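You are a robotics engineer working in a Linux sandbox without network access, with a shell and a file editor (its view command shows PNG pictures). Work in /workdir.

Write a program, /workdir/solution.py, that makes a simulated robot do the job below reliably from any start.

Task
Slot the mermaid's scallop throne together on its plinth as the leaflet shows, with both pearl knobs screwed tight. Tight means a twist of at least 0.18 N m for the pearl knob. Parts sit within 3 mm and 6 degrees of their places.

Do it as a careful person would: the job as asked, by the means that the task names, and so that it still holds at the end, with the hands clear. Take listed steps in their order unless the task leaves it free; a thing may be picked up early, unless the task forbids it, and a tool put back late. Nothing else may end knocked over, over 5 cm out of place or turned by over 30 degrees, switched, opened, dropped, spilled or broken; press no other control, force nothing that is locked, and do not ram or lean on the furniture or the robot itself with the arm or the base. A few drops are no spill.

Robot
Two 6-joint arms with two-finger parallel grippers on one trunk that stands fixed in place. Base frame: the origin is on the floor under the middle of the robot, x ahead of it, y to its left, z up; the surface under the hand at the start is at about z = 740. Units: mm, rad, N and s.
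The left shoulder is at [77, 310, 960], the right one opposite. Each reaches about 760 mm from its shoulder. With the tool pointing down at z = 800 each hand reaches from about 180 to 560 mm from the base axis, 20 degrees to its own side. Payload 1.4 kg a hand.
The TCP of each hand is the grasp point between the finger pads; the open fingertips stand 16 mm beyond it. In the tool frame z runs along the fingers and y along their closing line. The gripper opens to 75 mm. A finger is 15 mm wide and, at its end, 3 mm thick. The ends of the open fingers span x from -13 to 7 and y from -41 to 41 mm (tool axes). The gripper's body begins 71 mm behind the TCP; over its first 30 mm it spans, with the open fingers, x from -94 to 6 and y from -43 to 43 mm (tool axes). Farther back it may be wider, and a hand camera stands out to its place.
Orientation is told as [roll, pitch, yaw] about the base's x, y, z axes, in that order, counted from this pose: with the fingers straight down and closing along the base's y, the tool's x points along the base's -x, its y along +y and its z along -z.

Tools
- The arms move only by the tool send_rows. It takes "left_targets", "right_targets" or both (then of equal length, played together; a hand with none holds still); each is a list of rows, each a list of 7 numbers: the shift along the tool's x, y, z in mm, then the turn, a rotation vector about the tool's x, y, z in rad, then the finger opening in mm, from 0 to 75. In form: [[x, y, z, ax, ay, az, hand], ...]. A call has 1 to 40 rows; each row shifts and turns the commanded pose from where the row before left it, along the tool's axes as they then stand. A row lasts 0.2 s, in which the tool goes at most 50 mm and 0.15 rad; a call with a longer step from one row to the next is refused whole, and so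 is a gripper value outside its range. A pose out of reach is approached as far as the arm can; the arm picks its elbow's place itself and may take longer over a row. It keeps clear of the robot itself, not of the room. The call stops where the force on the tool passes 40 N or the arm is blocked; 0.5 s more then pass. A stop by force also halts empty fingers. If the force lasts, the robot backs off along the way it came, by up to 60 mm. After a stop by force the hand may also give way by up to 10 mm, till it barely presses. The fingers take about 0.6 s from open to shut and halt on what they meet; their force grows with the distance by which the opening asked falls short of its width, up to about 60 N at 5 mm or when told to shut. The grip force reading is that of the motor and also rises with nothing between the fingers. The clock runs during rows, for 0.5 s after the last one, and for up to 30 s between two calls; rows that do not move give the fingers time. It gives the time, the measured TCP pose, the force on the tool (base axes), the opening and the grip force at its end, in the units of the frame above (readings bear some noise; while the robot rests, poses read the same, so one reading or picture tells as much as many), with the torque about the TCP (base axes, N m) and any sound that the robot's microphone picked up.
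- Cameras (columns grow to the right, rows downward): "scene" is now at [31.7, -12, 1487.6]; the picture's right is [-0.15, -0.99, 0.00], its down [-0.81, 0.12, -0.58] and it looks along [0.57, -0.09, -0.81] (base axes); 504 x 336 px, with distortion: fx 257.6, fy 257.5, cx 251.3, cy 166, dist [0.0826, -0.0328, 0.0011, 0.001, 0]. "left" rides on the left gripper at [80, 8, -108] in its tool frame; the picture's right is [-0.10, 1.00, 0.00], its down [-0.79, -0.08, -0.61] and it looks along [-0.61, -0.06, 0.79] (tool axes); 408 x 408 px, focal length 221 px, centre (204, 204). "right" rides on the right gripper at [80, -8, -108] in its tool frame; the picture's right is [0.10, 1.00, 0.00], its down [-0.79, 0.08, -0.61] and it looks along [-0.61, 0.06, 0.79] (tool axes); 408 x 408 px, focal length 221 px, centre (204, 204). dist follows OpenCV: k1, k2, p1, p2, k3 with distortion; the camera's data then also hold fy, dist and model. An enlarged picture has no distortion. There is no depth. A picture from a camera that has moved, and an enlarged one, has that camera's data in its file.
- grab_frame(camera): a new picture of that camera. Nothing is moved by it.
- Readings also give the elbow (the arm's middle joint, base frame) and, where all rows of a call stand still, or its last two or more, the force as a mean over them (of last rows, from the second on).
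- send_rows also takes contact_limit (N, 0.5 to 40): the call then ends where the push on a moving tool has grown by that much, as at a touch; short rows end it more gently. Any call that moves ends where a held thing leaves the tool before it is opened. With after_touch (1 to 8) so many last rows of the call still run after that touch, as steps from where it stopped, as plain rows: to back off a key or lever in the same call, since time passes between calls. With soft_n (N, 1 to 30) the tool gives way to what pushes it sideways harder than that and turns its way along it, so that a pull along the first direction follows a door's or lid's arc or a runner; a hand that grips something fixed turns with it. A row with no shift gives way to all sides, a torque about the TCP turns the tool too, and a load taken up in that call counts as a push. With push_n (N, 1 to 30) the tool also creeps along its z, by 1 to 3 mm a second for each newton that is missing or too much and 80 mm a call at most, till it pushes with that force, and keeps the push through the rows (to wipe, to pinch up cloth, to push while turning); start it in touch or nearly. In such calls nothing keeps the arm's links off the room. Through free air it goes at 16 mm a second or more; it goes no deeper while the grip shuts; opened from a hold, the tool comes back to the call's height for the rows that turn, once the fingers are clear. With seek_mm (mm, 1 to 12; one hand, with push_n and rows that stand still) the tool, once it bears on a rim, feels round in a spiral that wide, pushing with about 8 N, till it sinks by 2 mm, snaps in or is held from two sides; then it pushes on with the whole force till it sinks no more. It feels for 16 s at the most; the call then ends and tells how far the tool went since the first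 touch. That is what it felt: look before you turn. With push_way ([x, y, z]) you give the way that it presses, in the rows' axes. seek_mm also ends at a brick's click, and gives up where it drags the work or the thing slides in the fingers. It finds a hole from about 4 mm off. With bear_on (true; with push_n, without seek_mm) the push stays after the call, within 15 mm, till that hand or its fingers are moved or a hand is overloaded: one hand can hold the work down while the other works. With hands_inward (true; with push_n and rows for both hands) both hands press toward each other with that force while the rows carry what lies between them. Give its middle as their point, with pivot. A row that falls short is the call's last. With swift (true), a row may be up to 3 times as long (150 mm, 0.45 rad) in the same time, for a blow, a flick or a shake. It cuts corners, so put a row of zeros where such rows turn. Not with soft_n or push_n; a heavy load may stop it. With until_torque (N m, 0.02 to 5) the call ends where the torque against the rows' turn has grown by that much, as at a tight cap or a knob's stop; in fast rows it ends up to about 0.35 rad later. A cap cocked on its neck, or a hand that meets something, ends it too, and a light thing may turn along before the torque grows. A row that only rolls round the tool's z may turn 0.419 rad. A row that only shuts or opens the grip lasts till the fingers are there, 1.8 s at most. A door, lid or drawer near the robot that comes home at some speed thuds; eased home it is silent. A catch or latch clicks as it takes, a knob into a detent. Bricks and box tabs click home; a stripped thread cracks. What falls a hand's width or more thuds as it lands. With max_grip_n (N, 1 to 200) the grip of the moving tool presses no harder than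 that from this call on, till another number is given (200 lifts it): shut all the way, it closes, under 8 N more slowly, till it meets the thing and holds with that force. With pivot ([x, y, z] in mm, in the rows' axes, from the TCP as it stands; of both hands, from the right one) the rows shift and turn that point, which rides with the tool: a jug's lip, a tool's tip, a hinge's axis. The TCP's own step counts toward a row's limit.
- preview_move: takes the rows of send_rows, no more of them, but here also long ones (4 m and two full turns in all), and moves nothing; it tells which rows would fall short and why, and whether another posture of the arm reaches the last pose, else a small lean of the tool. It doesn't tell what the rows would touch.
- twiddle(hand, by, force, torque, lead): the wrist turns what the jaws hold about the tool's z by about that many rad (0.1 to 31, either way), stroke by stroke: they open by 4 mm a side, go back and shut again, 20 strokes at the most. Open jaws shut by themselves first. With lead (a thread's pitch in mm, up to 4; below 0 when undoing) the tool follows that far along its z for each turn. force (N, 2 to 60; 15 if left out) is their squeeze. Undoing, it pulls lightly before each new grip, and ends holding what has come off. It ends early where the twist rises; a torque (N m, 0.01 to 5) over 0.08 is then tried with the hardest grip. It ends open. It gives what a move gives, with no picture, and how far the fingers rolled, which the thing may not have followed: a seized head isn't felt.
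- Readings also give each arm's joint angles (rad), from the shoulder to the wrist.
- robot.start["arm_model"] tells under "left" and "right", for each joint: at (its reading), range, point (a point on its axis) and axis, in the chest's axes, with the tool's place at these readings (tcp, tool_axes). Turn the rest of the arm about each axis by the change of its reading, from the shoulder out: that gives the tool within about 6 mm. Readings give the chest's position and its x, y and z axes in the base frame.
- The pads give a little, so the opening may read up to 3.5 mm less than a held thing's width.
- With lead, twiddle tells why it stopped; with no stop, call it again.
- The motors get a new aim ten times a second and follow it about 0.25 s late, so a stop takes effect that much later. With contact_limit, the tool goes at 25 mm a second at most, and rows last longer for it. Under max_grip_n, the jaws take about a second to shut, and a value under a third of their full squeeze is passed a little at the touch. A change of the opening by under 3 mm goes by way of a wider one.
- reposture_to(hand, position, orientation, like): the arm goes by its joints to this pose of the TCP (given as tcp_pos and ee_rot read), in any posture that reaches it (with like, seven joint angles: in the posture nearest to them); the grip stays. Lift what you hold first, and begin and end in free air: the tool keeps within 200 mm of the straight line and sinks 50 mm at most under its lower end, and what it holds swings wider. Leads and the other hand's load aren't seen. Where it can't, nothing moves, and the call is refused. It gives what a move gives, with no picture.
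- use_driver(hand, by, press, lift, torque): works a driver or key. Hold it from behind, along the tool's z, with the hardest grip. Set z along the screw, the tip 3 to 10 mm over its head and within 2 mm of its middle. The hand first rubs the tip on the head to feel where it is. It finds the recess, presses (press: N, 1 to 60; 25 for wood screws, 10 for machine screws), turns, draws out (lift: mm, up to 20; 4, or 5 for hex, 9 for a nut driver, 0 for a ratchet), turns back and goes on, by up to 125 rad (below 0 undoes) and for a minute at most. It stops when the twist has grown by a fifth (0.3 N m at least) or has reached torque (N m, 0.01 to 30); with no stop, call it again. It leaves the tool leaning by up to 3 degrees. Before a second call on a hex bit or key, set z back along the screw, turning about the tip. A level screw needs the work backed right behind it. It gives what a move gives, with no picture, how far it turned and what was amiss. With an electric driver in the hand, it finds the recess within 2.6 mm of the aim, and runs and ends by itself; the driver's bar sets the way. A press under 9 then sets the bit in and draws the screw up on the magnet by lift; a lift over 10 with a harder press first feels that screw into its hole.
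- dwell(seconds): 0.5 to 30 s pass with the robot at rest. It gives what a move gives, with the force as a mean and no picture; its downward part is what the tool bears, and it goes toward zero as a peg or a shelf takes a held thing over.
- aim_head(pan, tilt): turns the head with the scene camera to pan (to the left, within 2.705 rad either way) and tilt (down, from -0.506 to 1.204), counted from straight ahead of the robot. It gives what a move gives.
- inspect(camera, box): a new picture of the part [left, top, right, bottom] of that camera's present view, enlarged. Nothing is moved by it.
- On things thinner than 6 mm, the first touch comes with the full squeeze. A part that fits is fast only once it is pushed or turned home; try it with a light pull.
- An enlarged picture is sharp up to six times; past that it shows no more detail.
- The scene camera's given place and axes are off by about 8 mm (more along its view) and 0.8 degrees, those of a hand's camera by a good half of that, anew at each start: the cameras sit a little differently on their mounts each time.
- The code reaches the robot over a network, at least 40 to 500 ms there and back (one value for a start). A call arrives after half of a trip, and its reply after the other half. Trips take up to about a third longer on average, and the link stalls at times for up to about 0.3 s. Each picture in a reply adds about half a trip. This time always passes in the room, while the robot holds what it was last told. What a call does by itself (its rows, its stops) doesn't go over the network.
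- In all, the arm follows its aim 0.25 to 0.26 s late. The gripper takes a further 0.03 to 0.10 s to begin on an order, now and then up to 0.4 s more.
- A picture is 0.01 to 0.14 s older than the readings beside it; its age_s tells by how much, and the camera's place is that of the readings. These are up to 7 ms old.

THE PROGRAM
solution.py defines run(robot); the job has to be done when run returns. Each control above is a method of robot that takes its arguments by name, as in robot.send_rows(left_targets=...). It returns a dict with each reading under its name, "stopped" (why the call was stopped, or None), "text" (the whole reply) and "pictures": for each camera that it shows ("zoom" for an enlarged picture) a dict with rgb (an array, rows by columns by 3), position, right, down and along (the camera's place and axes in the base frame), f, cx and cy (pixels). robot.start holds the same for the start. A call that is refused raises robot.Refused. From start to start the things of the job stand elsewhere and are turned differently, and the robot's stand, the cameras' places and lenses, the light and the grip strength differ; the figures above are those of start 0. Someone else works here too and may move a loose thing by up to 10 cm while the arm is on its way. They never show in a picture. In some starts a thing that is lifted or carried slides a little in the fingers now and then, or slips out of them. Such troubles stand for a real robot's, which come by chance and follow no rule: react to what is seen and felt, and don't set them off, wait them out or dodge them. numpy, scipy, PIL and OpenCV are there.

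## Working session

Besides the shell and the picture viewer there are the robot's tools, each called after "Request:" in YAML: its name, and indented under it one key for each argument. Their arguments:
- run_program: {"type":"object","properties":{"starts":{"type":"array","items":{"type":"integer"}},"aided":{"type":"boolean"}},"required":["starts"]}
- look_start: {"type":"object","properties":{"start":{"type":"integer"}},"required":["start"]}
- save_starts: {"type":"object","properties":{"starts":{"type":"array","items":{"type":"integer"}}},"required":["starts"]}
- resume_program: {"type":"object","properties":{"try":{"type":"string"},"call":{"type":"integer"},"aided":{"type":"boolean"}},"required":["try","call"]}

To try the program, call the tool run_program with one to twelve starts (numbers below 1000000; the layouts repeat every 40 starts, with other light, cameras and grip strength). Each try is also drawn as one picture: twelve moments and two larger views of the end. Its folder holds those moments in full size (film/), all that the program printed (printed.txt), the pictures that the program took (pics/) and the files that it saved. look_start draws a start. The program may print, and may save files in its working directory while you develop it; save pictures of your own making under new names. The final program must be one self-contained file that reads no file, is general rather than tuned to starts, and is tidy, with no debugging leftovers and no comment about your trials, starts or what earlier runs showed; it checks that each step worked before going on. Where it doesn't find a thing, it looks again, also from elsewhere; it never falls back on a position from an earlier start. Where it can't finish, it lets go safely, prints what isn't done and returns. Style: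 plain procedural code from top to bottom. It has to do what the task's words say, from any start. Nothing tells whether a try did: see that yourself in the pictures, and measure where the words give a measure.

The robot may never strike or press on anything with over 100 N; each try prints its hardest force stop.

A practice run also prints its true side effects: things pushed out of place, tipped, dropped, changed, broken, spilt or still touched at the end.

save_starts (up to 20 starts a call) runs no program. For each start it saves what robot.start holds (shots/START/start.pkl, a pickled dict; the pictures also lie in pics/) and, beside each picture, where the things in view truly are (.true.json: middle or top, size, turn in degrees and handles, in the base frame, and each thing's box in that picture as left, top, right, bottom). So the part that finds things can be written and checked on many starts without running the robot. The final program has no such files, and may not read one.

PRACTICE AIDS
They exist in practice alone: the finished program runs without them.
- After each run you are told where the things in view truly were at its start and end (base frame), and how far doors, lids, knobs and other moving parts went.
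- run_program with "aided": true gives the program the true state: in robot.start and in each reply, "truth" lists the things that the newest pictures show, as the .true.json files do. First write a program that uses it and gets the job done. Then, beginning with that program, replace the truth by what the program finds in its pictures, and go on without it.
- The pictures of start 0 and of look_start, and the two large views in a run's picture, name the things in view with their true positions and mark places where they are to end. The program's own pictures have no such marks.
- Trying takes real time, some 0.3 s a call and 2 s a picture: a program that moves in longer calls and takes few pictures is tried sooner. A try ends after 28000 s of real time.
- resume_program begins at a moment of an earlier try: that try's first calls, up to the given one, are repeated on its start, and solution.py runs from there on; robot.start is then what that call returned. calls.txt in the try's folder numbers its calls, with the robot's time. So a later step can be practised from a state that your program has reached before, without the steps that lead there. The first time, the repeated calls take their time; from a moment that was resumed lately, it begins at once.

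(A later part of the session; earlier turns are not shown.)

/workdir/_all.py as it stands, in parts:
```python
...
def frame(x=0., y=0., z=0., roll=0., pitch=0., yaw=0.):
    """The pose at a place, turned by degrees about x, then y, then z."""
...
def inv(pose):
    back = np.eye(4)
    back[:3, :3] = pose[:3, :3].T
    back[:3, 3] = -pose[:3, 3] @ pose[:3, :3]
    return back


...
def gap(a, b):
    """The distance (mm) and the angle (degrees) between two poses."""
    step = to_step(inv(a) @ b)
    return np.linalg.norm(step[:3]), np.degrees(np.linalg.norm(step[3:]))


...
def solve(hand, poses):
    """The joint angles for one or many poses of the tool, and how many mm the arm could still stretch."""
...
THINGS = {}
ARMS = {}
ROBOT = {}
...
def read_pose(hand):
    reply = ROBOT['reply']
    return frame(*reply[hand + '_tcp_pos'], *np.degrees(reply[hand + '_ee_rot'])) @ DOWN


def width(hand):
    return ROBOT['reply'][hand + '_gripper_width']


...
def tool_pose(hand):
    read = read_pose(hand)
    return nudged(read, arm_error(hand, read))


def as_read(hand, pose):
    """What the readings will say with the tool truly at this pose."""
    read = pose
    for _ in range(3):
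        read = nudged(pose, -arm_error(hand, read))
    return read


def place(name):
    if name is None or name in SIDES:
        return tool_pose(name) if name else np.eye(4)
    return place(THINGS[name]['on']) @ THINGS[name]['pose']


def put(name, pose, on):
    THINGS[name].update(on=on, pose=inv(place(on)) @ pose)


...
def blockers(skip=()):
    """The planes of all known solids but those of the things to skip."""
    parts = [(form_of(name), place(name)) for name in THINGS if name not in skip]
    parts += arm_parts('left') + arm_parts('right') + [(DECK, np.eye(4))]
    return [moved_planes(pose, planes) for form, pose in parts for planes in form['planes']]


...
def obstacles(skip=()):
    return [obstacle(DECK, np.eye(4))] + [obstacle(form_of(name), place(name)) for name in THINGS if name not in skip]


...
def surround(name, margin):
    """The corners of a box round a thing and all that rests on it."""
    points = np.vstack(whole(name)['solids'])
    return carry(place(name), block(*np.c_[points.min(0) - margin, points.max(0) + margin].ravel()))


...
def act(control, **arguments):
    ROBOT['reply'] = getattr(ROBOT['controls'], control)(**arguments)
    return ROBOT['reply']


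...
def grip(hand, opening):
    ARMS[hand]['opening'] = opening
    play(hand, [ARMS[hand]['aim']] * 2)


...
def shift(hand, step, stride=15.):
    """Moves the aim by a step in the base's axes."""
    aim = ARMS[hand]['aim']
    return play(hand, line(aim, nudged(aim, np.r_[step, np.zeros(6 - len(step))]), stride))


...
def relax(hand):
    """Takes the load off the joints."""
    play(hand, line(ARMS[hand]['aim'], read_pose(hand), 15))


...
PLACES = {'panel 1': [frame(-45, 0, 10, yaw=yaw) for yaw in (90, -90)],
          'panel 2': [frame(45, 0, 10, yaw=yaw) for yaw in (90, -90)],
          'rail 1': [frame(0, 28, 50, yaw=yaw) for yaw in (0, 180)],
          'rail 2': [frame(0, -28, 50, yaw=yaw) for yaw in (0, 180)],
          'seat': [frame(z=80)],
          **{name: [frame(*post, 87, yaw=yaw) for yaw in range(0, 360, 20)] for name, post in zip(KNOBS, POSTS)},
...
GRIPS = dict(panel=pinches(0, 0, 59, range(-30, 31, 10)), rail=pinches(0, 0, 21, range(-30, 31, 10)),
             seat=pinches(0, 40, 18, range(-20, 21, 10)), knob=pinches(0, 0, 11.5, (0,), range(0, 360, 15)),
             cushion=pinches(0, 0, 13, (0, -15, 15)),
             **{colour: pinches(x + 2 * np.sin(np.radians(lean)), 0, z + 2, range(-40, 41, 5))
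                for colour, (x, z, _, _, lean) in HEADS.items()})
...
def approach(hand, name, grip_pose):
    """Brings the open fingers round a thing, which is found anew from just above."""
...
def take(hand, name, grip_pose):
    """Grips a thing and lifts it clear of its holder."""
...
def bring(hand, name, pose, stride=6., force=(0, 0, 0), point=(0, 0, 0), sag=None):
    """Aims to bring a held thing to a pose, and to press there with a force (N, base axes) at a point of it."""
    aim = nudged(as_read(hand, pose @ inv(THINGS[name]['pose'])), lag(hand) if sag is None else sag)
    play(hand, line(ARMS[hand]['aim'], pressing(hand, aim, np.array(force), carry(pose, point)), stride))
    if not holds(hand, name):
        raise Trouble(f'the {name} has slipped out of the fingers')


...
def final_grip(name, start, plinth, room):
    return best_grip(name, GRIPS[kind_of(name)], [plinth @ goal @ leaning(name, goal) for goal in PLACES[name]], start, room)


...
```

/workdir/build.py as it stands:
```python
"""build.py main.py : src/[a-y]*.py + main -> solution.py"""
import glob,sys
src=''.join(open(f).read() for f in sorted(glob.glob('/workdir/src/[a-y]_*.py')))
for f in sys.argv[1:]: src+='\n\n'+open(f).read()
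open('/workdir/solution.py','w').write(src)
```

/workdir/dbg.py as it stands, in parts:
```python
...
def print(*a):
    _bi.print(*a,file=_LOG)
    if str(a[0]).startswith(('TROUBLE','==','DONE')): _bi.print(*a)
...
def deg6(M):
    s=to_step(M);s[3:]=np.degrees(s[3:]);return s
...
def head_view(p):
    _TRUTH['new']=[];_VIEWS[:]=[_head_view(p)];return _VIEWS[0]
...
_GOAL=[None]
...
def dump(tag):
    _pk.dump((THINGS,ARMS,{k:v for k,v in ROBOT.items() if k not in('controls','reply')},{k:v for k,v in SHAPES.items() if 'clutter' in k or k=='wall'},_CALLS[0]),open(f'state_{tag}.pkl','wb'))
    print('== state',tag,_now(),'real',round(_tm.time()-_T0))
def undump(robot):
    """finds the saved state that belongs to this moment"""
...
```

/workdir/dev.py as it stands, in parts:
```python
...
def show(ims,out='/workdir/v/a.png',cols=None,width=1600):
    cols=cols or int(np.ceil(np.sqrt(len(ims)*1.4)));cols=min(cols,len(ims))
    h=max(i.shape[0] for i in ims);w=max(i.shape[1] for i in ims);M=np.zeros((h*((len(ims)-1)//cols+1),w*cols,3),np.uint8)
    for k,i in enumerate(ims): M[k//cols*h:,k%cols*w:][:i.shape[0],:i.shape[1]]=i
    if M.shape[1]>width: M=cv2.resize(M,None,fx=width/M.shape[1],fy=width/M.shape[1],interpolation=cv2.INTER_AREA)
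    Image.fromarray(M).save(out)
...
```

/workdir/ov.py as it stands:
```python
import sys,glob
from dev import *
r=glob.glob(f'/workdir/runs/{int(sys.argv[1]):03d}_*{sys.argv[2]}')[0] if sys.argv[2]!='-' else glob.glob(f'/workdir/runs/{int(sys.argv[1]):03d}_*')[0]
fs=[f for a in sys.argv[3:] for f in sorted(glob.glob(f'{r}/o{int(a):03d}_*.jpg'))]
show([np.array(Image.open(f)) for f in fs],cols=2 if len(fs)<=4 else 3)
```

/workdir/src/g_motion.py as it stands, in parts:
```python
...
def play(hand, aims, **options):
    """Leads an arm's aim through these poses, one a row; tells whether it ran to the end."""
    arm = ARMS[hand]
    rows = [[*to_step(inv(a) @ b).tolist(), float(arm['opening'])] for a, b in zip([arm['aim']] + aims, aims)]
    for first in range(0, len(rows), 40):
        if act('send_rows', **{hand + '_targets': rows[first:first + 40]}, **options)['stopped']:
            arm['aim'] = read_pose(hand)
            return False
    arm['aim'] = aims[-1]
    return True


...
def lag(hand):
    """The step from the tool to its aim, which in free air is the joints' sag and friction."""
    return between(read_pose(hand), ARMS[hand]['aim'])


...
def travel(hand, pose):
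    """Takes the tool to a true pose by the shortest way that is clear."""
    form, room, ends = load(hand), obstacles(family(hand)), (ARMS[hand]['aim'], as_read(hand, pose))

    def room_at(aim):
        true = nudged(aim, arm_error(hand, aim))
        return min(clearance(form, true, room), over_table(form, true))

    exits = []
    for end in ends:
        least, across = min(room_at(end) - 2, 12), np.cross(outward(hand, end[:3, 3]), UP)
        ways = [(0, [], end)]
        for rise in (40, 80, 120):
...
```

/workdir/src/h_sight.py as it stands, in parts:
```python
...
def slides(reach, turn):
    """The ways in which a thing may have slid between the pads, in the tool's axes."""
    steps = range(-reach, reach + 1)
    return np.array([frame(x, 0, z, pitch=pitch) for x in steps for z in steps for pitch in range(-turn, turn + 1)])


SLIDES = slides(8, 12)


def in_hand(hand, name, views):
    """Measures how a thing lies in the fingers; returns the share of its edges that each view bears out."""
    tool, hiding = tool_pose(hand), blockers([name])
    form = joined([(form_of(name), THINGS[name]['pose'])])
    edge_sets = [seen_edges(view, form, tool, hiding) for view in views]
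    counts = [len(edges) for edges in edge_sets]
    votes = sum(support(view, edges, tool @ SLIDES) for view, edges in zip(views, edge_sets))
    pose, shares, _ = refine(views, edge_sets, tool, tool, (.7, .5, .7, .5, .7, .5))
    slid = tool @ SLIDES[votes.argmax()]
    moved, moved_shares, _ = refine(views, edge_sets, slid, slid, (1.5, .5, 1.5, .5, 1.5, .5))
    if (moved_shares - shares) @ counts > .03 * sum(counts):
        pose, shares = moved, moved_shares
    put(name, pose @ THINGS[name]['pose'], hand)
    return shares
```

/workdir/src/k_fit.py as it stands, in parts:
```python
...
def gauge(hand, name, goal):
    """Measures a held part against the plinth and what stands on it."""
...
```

```bash
cd /workdir && cut -c1-170 runs/018_start1/log.txt | grep -v "travel" | head -90
```

```text
== resumed 017_start1/state_rail2.pkl 0.9
TAKE [417s #231] seat right tilt 10 reach [63.3]
    spot seat share [92]  [ 442.9 -274.6] -8.7
    sight right True share [96] sd [0.  0.  0.1 0.1 0.1 0. ] err [  8.  -11.1   1.4] [0.5 2.2 2.7] 
   at grip [426s #236] [-0.1 -1.3 -0.6 -0.2  0.   0.3]
   taken [430s #238] width 21.7
    spot plinth share [88]  [365. -29.] -71.8
    sight right False share [0] sd [30. 30. 30.  5.  5.  8.] err [  7.4 -17.3  -7.3] [-1.9  1.7  2.6] o1
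    in_hand seat [90.] [ 1.  -0.1 -0.5  0.3  0.1 -0.2] o2
   gauged [434s #241] [-0.1 -6.2 54.7] [ 7.6 -1.2  0.1]
     bring 242 F [0. 0. 0.] want [ 0.  -3.3 39.9] miss [-1.2 -0.7  0.1] ang [7.9 0.1 0. ] lag [ 2.7 -0.9  0.6]
     bring 243 F [0. 0. 0.] want [ 0.  -3.3 30.9] miss [ 0.7 -0.2  0.2] ang [ 7.9 -0.  -0. ] lag [ 2.6 -0.1  0.5]
    spot plinth share [88]  [365.  -29.2] -71.9
    sight right False share [0] sd [30. 30. 30.  5.  5.  8.] err [  6.5 -17.9  -6.9] [-2.2  1.3  2.5] o3
    in_hand seat [91.] [ 0. -0.  0.  0. -0.  0.] o4
   gauged [437s #245] [-1.  -4.  30.8] [ 8.1 -0.3  0.1]
     bring 246 F [0. 0. 0.] want [ 0.  -3.3 26.9] miss [-0.2 -0.4 -0.5] ang [ 8.1 -0.3  0.2] lag [ 3.1 -0.4  1. ]
     bring 247 F [0. 0. 0.] want [ 0.  -3.3 25.4] miss [1.5 0.5 0.7] ang [ 8.   0.2 -0. ] lag [2.  1.  0.3]
     bring 248 F [ 0.  0. -2.] want [  0. -38.  17.] miss [ 0.4 -1.3 -0.8] ang [ 8.  -0.   0.2] lag [ 2.5 -1.4 -5. ]
     bring 249 F [-0.8  2.5 -2. ] want [  0. -35.  16.] miss [ 0.3  2.4 -2.6] ang [ 8.5 -0.  -0.3] lag [16.4  7.9  6.5]
     bring 250 F [ 0.8  2.  -2. ] want [  0. -35.  14.] miss [ 2.   2.  -7.2] ang [ 6.9 -0.6 -0.1] lag [15.2  0.6  5. ]
     bring 251 F [-0.   0.5 -2. ] want [  0. -35.   9.] miss [ 0.1  1.2 -3.5] ang [ 0.8 -0.3 -0. ] lag [ 5.6 -0.2 -2.1]
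     wiggled [-1.2 -0.3 -1.5] [0.2 0.2 0.2]
    spot plinth share [87]  [365.1 -29.1] -71.8
    sight right True share [88] sd [0.4 0.2 0.3 0.3 0.3 0.2] err [  5.6 -17.2  -4.6] [-1.2  1.4  2.6] 
    in_hand seat [82. 82.] [ 0.2  0.3 -0.5  0.5 -0.8  0.2] o5
   gauged [451s #254] [-0.9  0.2 -0.1] [-0.2  0.2  0. ]
     bring 255 F [0. 0. 0.] want [-0.9  0.2 -0.1] miss [-1.3  0.1  1.1] ang [0.2 0.6 0.2] lag [ 2.5 -0.1 -1.2]
    spot plinth share [87]  [365.  -29.1] -71.8
    sight right True share [84] sd [0.1 0.2 0.3 0.2 0.1 0.1] err [  5.6 -17.9  -6.1] [-1.4  1.6  2.4] 
    remeasure seat True share [86 88]  [-0.3  0.6 -0.1  0.2  0.2  0.1] o6
PLACED [457s #259] seat [-0.3  0.6 -0.1] [0.2 0.2 0.1] [(array([-0.6,  1.3, 91. ]), 0, 0)]
== state seat [457s #259] real 209
TAKE [457s #259] knob 1 right tilt 0 reach [71.1]
    sight right True share [85] sd [0.2 0.4 0.5 0.4 0.1 0.1] err [  9.5 -14.4  -0.3] [-1.1  2.5  2.7] 
    remeasure knob 1 True share [49] sd  [ 0.6  0.3 -0.   0.  -0.  -0. ] o7
   at grip [471s #266] [ 0.5 -0.7  0.4 -0.1 -0.1  0. ]
   taken [474s #268] width 25.5
    spot plinth share [87]  [365.2 -29.1] -71.8
    sight right True share [84] sd [0.1 0.1 0.1 0.  0.  0. ] err [  9.3 -21.6  -5.8] [-2.6  1.4  2.4] 
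    in_hand knob 1 [65. 73.] [ 1.9  0.1 -1.3 -0.  -8.7 -0. ] o8
   gauged [480s #271] [-0.1 -1.  40.3] [ 8.6 -2.3  0.3]
     bring 272 F [0. 0. 0.] want [ 0.  0. 26.] miss [-0.6 -1.   0.6] ang [ 0.4  0.1 -0.2] lag [ 2.9 -1.3 -1.9]
     bring 273 F [0. 0. 0.] want [ 0.  0. 18.] miss [0.8 0.2 0. ] ang [-0.3 -0.1 -0.1] lag [ 2.9 -0.5 -1.9]
    spot plinth share [89]  [365.3 -29.1] -71.7
    sight right True share [79] sd [0.1 0.1 0.2 0.1 0.  0. ] err [  7.6 -19.7  -5.3] [-2.2  1.3  2.7] 
    in_hand knob 1 [52. 87.] [ 0.2  0.   0.2 -0.1  0.  -0. ] o9
   gauged [483s #275] [-0.3 -1.3 17.5] [-0.2 -0.2  0.1]
== state overpost [483s #275] real 251
     bring 276 F [0. 0. 0.] want [ 0.  0. 14.] miss [-1.5 -0.5  0.4] ang [0.  0.  0.1] lag [ 2.8 -2.  -2.3]
     bring 277 F [0. 0. 0.] want [ 0.   0.  12.5] miss [ 0.9  0.2 -0.8] ang [-0.2 -0.1 -0. ] lag [ 2.9 -1.1 -1.5]
joints [0.785, 0.627, 0.0, 1.513, 0.979, 1.41, 1.473]
     bring 278 F [ 0.  0. -3.] want [0. 0. 8.] miss [-0.1  0.4 -0.4] ang [0.1 0.2 0.2] lag [  1.6  -5.6 -10. ]
    spot plinth share [90]  [365.2 -29.3] -71.6
    sight right True share [80] sd [0.1 0.1 0.2 0.1 0.  0. ] err [  7.7 -20.1  -4.7] [-2.2  1.5  2.7] 
    in_hand knob 1 [66. 77.] [ 0.  -0.1 -0.4  0.   0.1 -0. ] o10
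   gauged [488s #280] [-0.1  0.7  8.5] [-0.3  0.2  0. ]
     bring 281 F [ 0.  0. -3.] want [-0.3  0.1  8. ] miss [-0.4  0.   1.3] ang [ -0.5  -0.  -29.9] lag [ -0.8  -8.1 -12.4]
   >> 282 send_rows None ['right hand out of reach, approached as far as the arm can: row 2 (row 2: joint 6 at its end (1 is at the shoulder); short by 2.0 mm and 0.087 r
     bring 282 F [ 0.  0. -3.] want [-0.3  0.1  8. ] miss [0.1 1.  1.3] ang [ -0.6   0.2 -32.1] lag [ -5.5  -9.9 -12.7]
   >> 283 send_rows None ['right hand out of reach, approached as far as the arm can: row 1 (row 1: joint 6 at its end (1 is at the shoulder); short by 2.0 mm and 0.087 r
     bring 283 F [ 0.  0. -3.] want [-0.3  0.1  8. ] miss [0.2 1.2 1.2] ang [ -0.7   0.2 -32.2] lag [ -9.  -10.7 -10.9]
    spot plinth share [90]  [365.2 -29.3] -71.7
    sight right True share [94] sd [0.1 0.1 0.2 0.1 0.1 0.1] err [  6.8 -19.2  -6.1] [-2.2  1.2  2.8] 
    in_hand knob 1 [73. 75.] [-0.1 -0.1  0.4 -0.   0.  -0. ] o11
   gauged [492s #285] [0.4 0.4 7.9] [ -1.   -0.  -31.9]
   >> 286 send_rows None ['right hand out of reach, approached as far as the arm can: row 12 (row 12: joint 6 at its end (1 is at the shoulder); short by 5.0 mm and 0.017
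     bring 286 F [0. 0. 4.] want [-0.3  0.  10. ] miss [-0.1 -0.3 -0.5] ang [ -2.    0.1 -32.7] lag [ 8.1  8.4 17.8]
    spot plinth share [90]  [365.1 -29.3] -71.7
    sight right True share [93] sd [0.1 0.1 0.2 0.1 0.1 0.1] err [  7.  -19.8  -7.4] [-2.5  1.3  2.6] 
    in_hand knob 1 [65. 77.] [-0.2 -0.   0.1 -0.1  0.  -0. ] o12
   gauged [496s #288] [0.5 0.4 8. ] [ -1.8  -0.2 -32.9]
== state pulled [496s #288] real 281
```

```bash
cd /workdir && python3 ov.py 18 - 7 8 12
```

```text
(no output)
```

View /workdir/v/a.png

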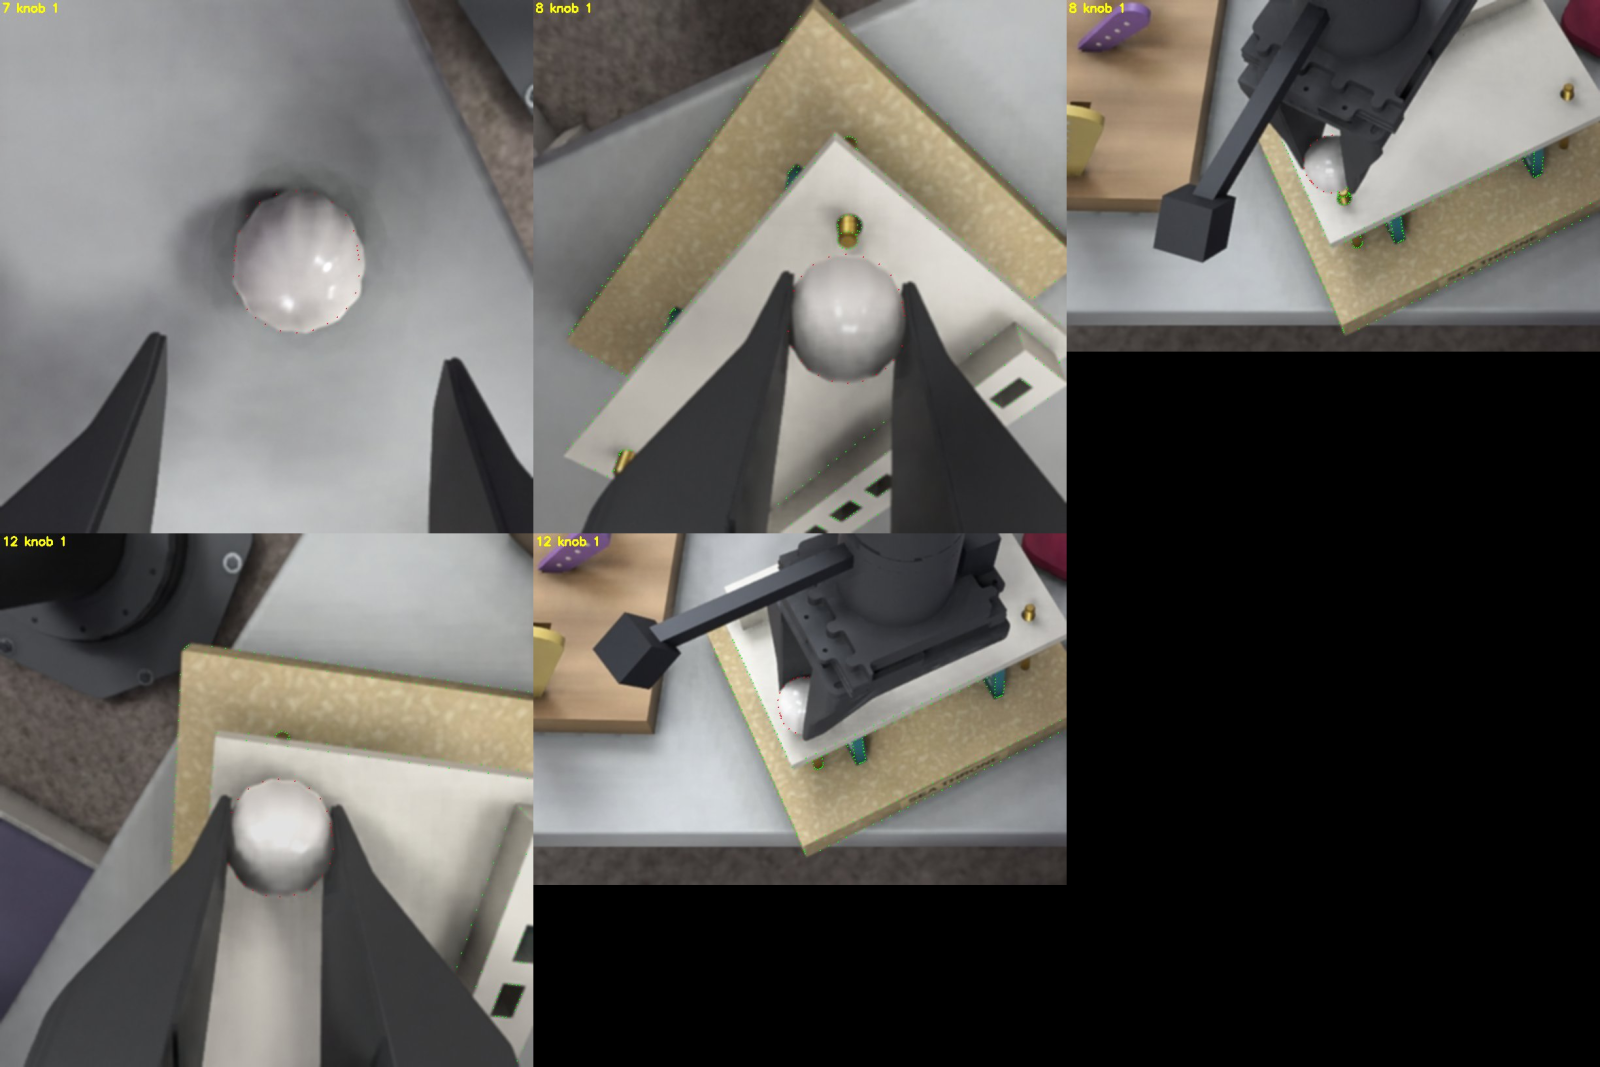

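```bash
cd /workdir && cat > main2.py <<'E'
def run(robot):
    try:
        undump(robot)
        name,hand='knob 1','right'
        goal=PLACES[name][0];_GOAL[0]=goal
        home=place('plinth')@goal
        relax(hand)
        put(name,frame(z=8)@home,'plinth')
        grip(hand,44)
        shift(hand,(0,0,30))
        def z():
            v=head_view(surround(name,40))
            print('truth',[(t['centre'],t['yaw'],t['tilt']) for t in _TRUTH['new'] if 'knob' in t['name']],[k for k in ROBOT['reply'] if not k.startswith(('left','right'))])
        z()
        g=max(GRIPS['knob'],key=lambda g:-abs(solve(hand,home@g)[0][5]+.3))
        for k,(by,kw) in enumerate(((6.28,dict(lead=1.)),(12.,dict(lead=1.,torque=.25)),(31.,dict(lead=1.,torque=.25)),(31.,dict(lead=1.,torque=.25)))):
            if k==0:
                approach(hand,name,g)
            t=ROBOT['reply']['time_s'];p=tool_pose(hand)
            r=act('twiddle',hand=hand,by=by,**kw)
            print(r['text']);print('took',r['time_s']-t,deg6(inv(p)@tool_pose(hand)))
            ARMS[hand]['aim']=read_pose(hand);ARMS[hand]['opening']=width(hand)
            z()
        dump('twiddled')
    except Trouble as e:
        print('TROUBLE',e);dump('trouble')
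E
python3 build.py dbg.py main2.py
```

```text
(no output)
```

Request:
resume_program:
  try: "018_start1"
  call: 288
  aided: true

```text
start 1: the program ran to its end; ended at 519 s after 14 calls; force stops 0; side effects: none; picture: runs/019_start1/film.png
truly, at the start (base frame, mm): throne plinth middle [476.0, -107.0, 789.0], turned -104.0 degrees; teal side panel middle [445.0, -404.0, 783.0], turned -89.0 degrees; blue cross rail middle [361.0, -406.0, 763.0], turned -89.0 degrees; teal side panel middle [487.0, -403.0, 783.0], turned -89.0 degrees; blue cross rail middle [403.0, -405.0, 763.0], turned -89.0 degrees; throne seat middle [436.0, -265.0, 751.0], turned -9.0 degrees; pink shell rib middle [545.0, 290.0, 808.0], turned -99.0 degrees; yellow shell rib middle [568.0, 167.0, 803.0], turned -99.0 degrees; yellow shell rib middle [443.0, 187.0, 803.0], turned -99.0 degrees; orange shell rib middle [500.0, 275.0, 792.0], turned -99.0 degrees; orange shell rib middle [583.0, 262.0, 792.0], turned -99.0 degrees; purple shell rib middle [526.0, 173.0, 780.0], turned -99.0 degrees; purple shell rib middle [459.0, 285.0, 780.0], turned -99.0 degrees; red velvet cushion middle [556.0, 55.0, 749.0], turned -13.0 degrees; pearl knob middle [328.0, -7.0, 752.0], turned 26.0 degrees; pearl knob middle [400.0, 29.0, 752.0], turned -121.0 degrees
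truly, at the end (base frame, mm): throne plinth middle [359.0, -19.0, 789.0], turned -72.0 degrees; throne seat middle [360.0, -19.0, 831.0], turned -72.0 degrees; pink shell rib middle [474.0, 286.0, 808.0], turned -100.0 degrees; yellow shell rib middle [498.0, 162.0, 803.0], turned -100.0 degrees; yellow shell rib middle [370.0, 185.0, 803.0], turned -100.0 degrees; orange shell rib middle [432.0, 272.0, 792.0], turned -100.0 degrees; orange shell rib middle [515.0, 257.0, 792.0], turned -100.0 degrees; purple shell rib middle [456.0, 169.0, 780.0], turned -100.0 degrees; purple shell rib middle [392.0, 283.0, 780.0], turned -100.0 degrees; pearl knob middle [305.0, 35.0, 845.0], turned 154.0 degrees; rib rack middle [443.0, 216.0, 751.0], turned -100.0 degrees; tail fabric middle [434.0, 429.0, 748.0], turned -13.0 degrees; throne leaflet middle [716.0, -147.0, 873.0], turned -99.0 degrees
== resumed 018_start1/state_pulled.pkl 2.6
TROUBLE the fingers do not get round the knob 1
== state trouble [519s #302] real 140
```

```bash
cd /workdir && cut -c1-400 runs/019_start1/log.txt | grep -v "travel\|^left\|^chest\|^head\|elbow\|>>" | head -90
```

```text
== resumed 018_start1/state_pulled.pkl 2.6
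truth [([305.0, 35.0, 845.0], 154.0, 0)] ['stopped', 'text', 'time_s', 'chest position', 'chest axes', 'head pan, tilt', 'truth', 'pictures']
    spot plinth - [365.1 -29.3] -71.7
    sight right True share [83] sd [0.4 0.2 0.3 0.1 0.2 0.1] err [ 12.9 -18.6  -5.7] [-2.6  1.7  2.6] 
    remeasure knob 1 True share [70  0]  [-0.   0.3 -0.  -1.3  0.2 -0. ] o1
  FAIL approach the fingers do not get round the knob 1 share [70  0] sd [0.5 0.3 0.3 1.5 1.8 1. ]
TROUBLE the fingers do not get round the knob 1
== state trouble [519s #302] real 140
```

```bash
cd /workdir && cat runs/019_start1/log.txt | cut -c1-300 | head; tail -16 runs/019_start1/calls.txt; python3 - <<'E'
from dev import *
fs=sorted(glob.glob('runs/019_start1/o001*'))+sorted(glob.glob('runs/019_start1/film/*'))[-1:]
show([np.array(Image.open(f).convert('RGB')) for f in fs]+[np.array(Image.open('runs/019_start1/film.png').convert('RGB'))[-520:,:816]],cols=2)
E
```

```text
== resumed 018_start1/state_pulled.pkl 2.6
truth [([305.0, 35.0, 845.0], 154.0, 0)] ['stopped', 'text', 'time_s', 'chest position', 'chest axes', 'head pan, tilt', 'truth', 'pictures']
    travel [510s #293] right [ 12.2   1.1  11.3  -2.5   0.6 -57.3]
    spot plinth - [365.1 -29.3] -71.7
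    sight right True share [83] sd [0.4 0.2 0.3 0.1 0.2 0.1] err [ 12.9 -18.6  -5.7] [-2.6  1.7  2.6] 
    remeasure knob 1 True share [70  0]  [-0.   0.3 -0.  -1.3  0.2 -0. ] o1
  FAIL approach the fingers do not get round the knob 1 share [70  0] sd [0.5 0.3 0.3 1.5 1.8 1. ]
TROUBLE the fingers do not get round the knob 1
== state trouble [519s #302] real 140
287 496.3 s inspect
288 496.6 s inspect
289 499.6 s send_rows
290 501.4 s send_rows
291 502.5 s send_rows
292 502.6 s inspect
293 510.1 s send_rows
294 510.2 s inspect
295 510.4 s inspect
296 513.7 s send_rows
297 514.5 s send_rows
298 515.4 s send_rows
299 516.9 s send_rows
300 517.7 s send_rows
301 518.5 s send_rows
302 519.3 s send_rows
```

View /workdir/v/a.png

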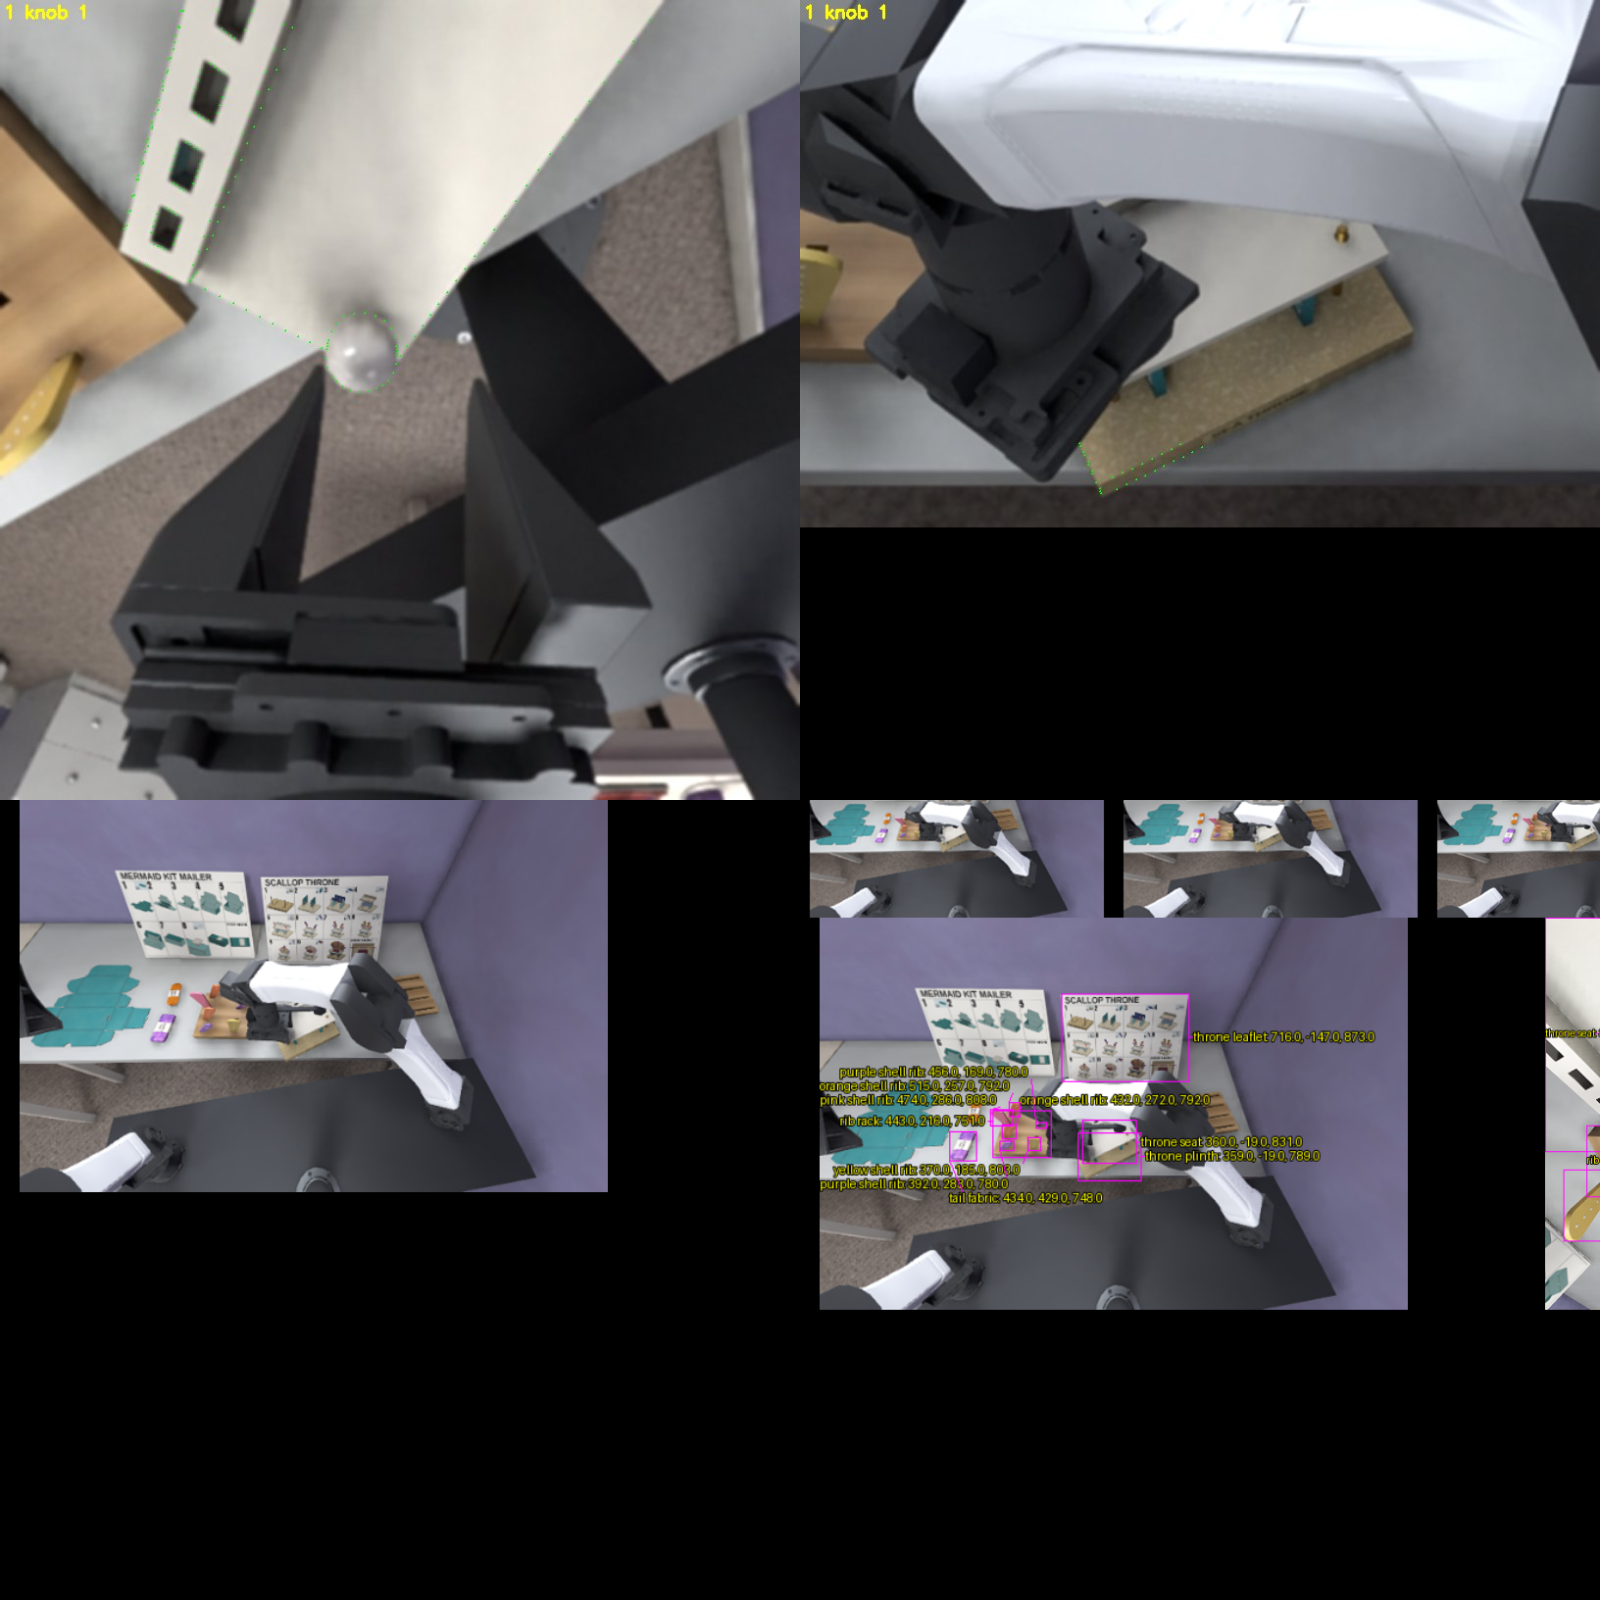

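```bash
cd /workdir && python3 - <<'E'
s=open('src/g_motion.py').read()
s=s.replace('''        if act('send_rows', **{hand + '_targets': rows[first:first + 40]}, **options)['stopped']:
''','''        reply = act('send_rows', **{hand + '_targets': rows[first:first + 40]}, **options)
        if reply['stopped'] or 'out of reach' in reply['text']:
''')
s=s.replace('''    """Takes the tool to a true pose by the shortest way that is clear."""
''','''    """Takes the tool to a true pose by the shortest way that is clear."""
    if np.any(np.array(gap(read_pose(hand), ARMS[hand]['aim'])) > (10, 3)):
        ARMS[hand]['aim'] = read_pose(hand)
''')
open('src/g_motion.py','w').write(s)
s=open('src/h_sight.py').read()
s=s.replace('''SLIDES = slides(8, 12)
''','''SLIDES = slides(8, 12), slides(6, 0)
''')
s=s.replace('''    tool, hiding = tool_pose(hand), blockers([name])
''','''    tool, hiding, ball = tool_pose(hand), blockers([name]), THINGS[name]['kind'] == 'knob'
    turning = np.array([1, 1, 1, *[.01 if ball else 1] * 3])
''')
s=s.replace("tool @ SLIDES) for","tool @ SLIDES[ball]) for").replace("tool @ SLIDES[votes.argmax()]","tool @ SLIDES[ball][votes.argmax()]")
s=s.replace("tool, tool, (.7, .5, .7, .5, .7, .5))","tool, tool, turning * (.7, .5, .7, .5, .7, .5))").replace("slid, slid, (1.5, .5, 1.5, .5, 1.5, .5))","slid, slid, turning * (1.5, .5, 1.5, .5, 1.5, .5))")
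open('src/h_sight.py','w').write(s)
E
cat > main2.py <<'E'
def run(robot):
    try:
        undump(robot)
        name='knob 1'
        _, hand, grip_pose, goal = final_grip(name, place(name), place('plinth'), obstacles([name]))
        goal = inv(place('plinth')) @ goal
        take(hand, name, grip_pose)
        goal=min(PLACES[name],key=lambda g:abs(solve(hand,as_read(hand,place('plinth')@g@inv(THINGS[name]['pose'])))[0][5]-.3))
        travel(hand, frame(z=38) @ place('plinth') @ goal @ inv(THINGS[name]['pose']))
        gauge(hand, name, goal)
        for rise in (26, 18):
            bring(hand, name, frame(z=rise) @ place('plinth') @ goal)
        gauge(hand, name, goal)
        home = place('plinth') @ goal
        for rise in (14, 12.5):
            bring(hand, name, frame(z=rise) @ home)
        sag = lag(hand)
        bring(hand, name, frame(z=6) @ home, 3, (0, 0, -3), sag=sag)
        gauge(hand, name, goal)
        bring(hand, name, place(name), sag=sag)
        def z():
            v=head_view(surround(name,40))
            print('truth',[(t['centre'],t['yaw'],t['tilt']) for t in _TRUTH['new'] if 'knob' in t['name']])
        z()
        dump('onpost')
        for k,(by,kw) in enumerate(((6.28,dict(lead=1.)),(12.,dict(lead=1.,torque=.25)),(31.,dict(lead=1.,torque=.25)),(31.,dict(lead=1.,torque=.25)))):
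            t=ROBOT['reply']['time_s'];p=tool_pose(hand)
            r=act('twiddle',hand=hand,by=by,**kw)
            print(r['text']);print('took',r['time_s']-t,deg6(inv(p)@tool_pose(hand)))
            ARMS[hand]['aim']=read_pose(hand);ARMS[hand]['opening']=width(hand)
            z()
        dump('twiddled')
    except Trouble as e:
        print('TROUBLE',e);dump('trouble')
E
python3 build.py dbg.py main2.py
```

```text
(no output)
```

Request:
resume_program:
  try: "018_start1"
  call: 259
  aided: true

```text
start 1: the program ran to its end; ended at 761 s after 30 calls; force stops 0; side effects: th knob on the floor; picture: runs/020_start1/film.png
truly, at the start (base frame, mm): throne plinth middle [476.0, -107.0, 789.0], turned -104.0 degrees; teal side panel middle [445.0, -404.0, 783.0], turned -89.0 degrees; blue cross rail middle [361.0, -406.0, 763.0], turned -89.0 degrees; teal side panel middle [487.0, -403.0, 783.0], turned -89.0 degrees; blue cross rail middle [403.0, -405.0, 763.0], turned -89.0 degrees; throne seat middle [436.0, -265.0, 751.0], turned -9.0 degrees; pink shell rib middle [545.0, 290.0, 808.0], turned -99.0 degrees; yellow shell rib middle [568.0, 167.0, 803.0], turned -99.0 degrees; yellow shell rib middle [443.0, 187.0, 803.0], turned -99.0 degrees; orange shell rib middle [500.0, 275.0, 792.0], turned -99.0 degrees; orange shell rib middle [583.0, 262.0, 792.0], turned -99.0 degrees; purple shell rib middle [526.0, 173.0, 780.0], turned -99.0 degrees; purple shell rib middle [459.0, 285.0, 780.0], turned -99.0 degrees; red velvet cushion middle [556.0, 55.0, 749.0], turned -13.0 degrees; pearl knob middle [328.0, -7.0, 752.0], turned 26.0 degrees; pearl knob middle [400.0, 29.0, 752.0], turned -121.0 degrees
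truly, at the end (base frame, mm): throne plinth middle [360.0, -17.0, 789.0], turned -73.0 degrees; teal side panel middle [346.0, 26.0, 785.0], turned 17.0 degrees; teal side panel middle [373.0, -60.0, 785.0], turned 17.0 degrees; throne seat middle [359.0, -17.0, 831.0], turned -73.0 degrees; pink shell rib middle [474.0, 286.0, 808.0], turned -100.0 degrees; yellow shell rib middle [498.0, 162.0, 803.0], turned -100.0 degrees; yellow shell rib middle [370.0, 185.0, 803.0], turned -100.0 degrees; orange shell rib middle [432.0, 272.0, 792.0], turned -100.0 degrees; orange shell rib middle [515.0, 257.0, 792.0], turned -100.0 degrees; purple shell rib middle [456.0, 169.0, 780.0], turned -100.0 degrees; purple shell rib middle [392.0, 283.0, 780.0], turned -100.0 degrees; red velvet cushion middle [447.0, -151.0, 749.0], turned -42.0 degrees; rib rack middle [443.0, 216.0, 751.0], turned -100.0 degrees; tail fabric middle [434.0, 429.0, 748.0], turned -13.0 degrees; throne leaflet middle [716.0, -147.0, 873.0], turned -99.0 degrees
== resumed 018_start1/state_seat.pkl 1.0
== state onpost [487s #281] real 104
== state twiddled [761s #289] real 322
```

```bash
cd /workdir && cut -c1-400 runs/020_start1/log.txt | grep -v "travel\|^left\|^chest\|^head\|elbow\|>>\|spot\|ee_rot\|tcp_pos" | head -90
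```

```text
== resumed 018_start1/state_seat.pkl 1.0
TAKE [458s #259] knob 1 right tilt 0 reach [71.1]
    sight right True share [81] sd [0.2 0.4 0.5 0.4 0.1 0.1] err [  9.4 -14.1  -0.7] [-1.   2.3  2.7] 
    remeasure knob 1 True share [57] sd  [ 0.5  0.2 -0.   0.  -0.  -0. ] o1
   at grip [470s #265] [-0.4 -0.7  0.  -0.1  0.   0. ]
   taken [473s #267] width 25.3
    sight right True share [76] sd [0.2 0.2 0.2 0.1 0.2 0.1] err [ 12.4 -20.3  -4.7] [-3.   1.   2.5] 
    in_hand knob 1 [69. 47.] [-2.5  0.2  2.7 -0.   0.   0. ] o2
   gauged [477s #270] [ 0.7  3.2 34.8] [ 0.2 -0.3 -0.1]
     bring 271 F [0. 0. 0.] want [ 0.  0. 26.] miss [-0.5  1.1  1.9] ang [-0.  -0.2 -0.1] lag [-0.8 -1.1 -2.4]
     bring 272 F [0. 0. 0.] want [ 0.  0. 18.] miss [-0.3 -0.8 -1. ] ang [-0.2  0.1 -0. ] lag [-0.1 -0.6 -1.3]
    sight right True share [82] sd [0.2 0.2 0.2 0.1 0.1 0.1] err [ 11.1 -19.7  -4.9] [-3.8  1.1  2.2] 
    in_hand knob 1 [60. 42.] [ 0.1  0.1 -0.1 -0.   0.  -0. ] o3
   gauged [480s #274] [-1.9 -1.  16.5] [-0.9 -0.3 -0.2]
     bring 275 F [0. 0. 0.] want [ 0.  0. 14.] miss [-1.7 -1.8 -2.7] ang [-0.4 -0.1  0.2] lag [ 2.2 -0.2  1.4]
     bring 276 F [0. 0. 0.] want [ 0.   0.  12.5] miss [-0.6 -0.4 -0.9] ang [-0.2  0.2 -0.1] lag [ 2.9 -0.2  2.4]
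     bring 277 F [ 0.  0. -3.] want [0. 0. 6.] miss [-0.5 -0.   0.4] ang [0.2 0.  0. ] lag [ 2.3 -1.4 -5.9]
    sight right True share [78] sd [0.2 0.2 0.2 0.1 0.2 0.1] err [ 11.1 -20.3  -4.6] [-3.6  1.1  2.3] 
    in_hand knob 1 [61. 64.] [ 1.1 -0.4 -0.9  0.   0.   0. ] o4
   gauged [485s #279] [-0.2 -1.3  7.7] [0.3 0.2 0.1]
     bring 280 F [0. 0. 0.] want [-0.2 -1.3  7.7] miss [ 0.9 -0.2  1.2] ang [ 0.2  0.3 -0.2] lag [2.2 0.5 1.2]
truth [([303.0, 32.0, 850.0], -151.0, 1)]
== state onpost [487s #281] real 104
time_s: 541.7
right_wrist_force: [0.9, 0.5, 0.8]
right_mean force: [0.65, 0.6, 0.74]
right_moment: [-0.11, 0.09, 0.0]
right_gripper_width: 5.3
right_gripper_force: 18.4
right_joint angles: [0.843, 0.642, 0.0, 1.513, 0.934, 1.525, 1.386]
heard: thud, thud
fingers rolled: 1.571
strokes: 2
stopped: the grip shut on nothing
took 54.700000000000045 [-2.5  1.  12.6 -1.3  1.1 71.4]
truth [([-278.0, 506.0, 14.0], -52.0, 90)]
time_s: 607.0
right_wrist_force: [0.1, -0.2, 1.1]
right_mean force: [-0.05, -0.03, 1.32]
right_moment: [0.0, 0.09, 0.04]
right_gripper_width: 74.8
right_gripper_force: 0.1
right_joint angles: [0.852, 0.562, 0.0, 1.649, 0.878, 1.513, 1.934]
fingers rolled: 0.611
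strokes: 2
took 65.29999999999995 [ 4.4  2.8  0.3 -0.2  0.5 31. ]
truth [([-278.0, 506.0, 14.0], -52.0, 90)]
time_s: 691.0
right_wrist_force: [-0.8, -0.5, 0.1]
right_mean force: [-0.62, -0.88, 0.33]
right_moment: [-0.01, -0.02, -0.03]
right_gripper_width: 5.3
right_gripper_force: 36.6
right_joint angles: [0.85, 0.59, 0.0, 1.588, 0.915, 1.518, 1.792]
fingers rolled: 0.035
strokes: 3
stopped: the arm has no room for the strokes
took 84.0 [ 0.7  1.8 -2.9  0.3 -0.3 -7.9]
truth [([-278.0, 506.0, 14.0], -52.0, 90)]
time_s: 761.0
right_wrist_force: [1.0, 0.7, 0.2]
right_mean force: [0.45, 0.55, -0.1]
right_moment: [-0.02, 0.02, -0.02]
right_gripper_width: 74.8
right_gripper_force: 0.0
right_joint angles: [0.845, 0.597, 0.0, 1.553, 0.934, 1.524, 1.672]
fingers rolled: 0.559
strokes: 2
took 70.0 [-2.5  1.7 -5.2 -0.6 -0.2 -6.7]
truth [([-278.0, 506.0, 14.0], -52.0, 90)]
== state twiddled [761s #289] real 322
```

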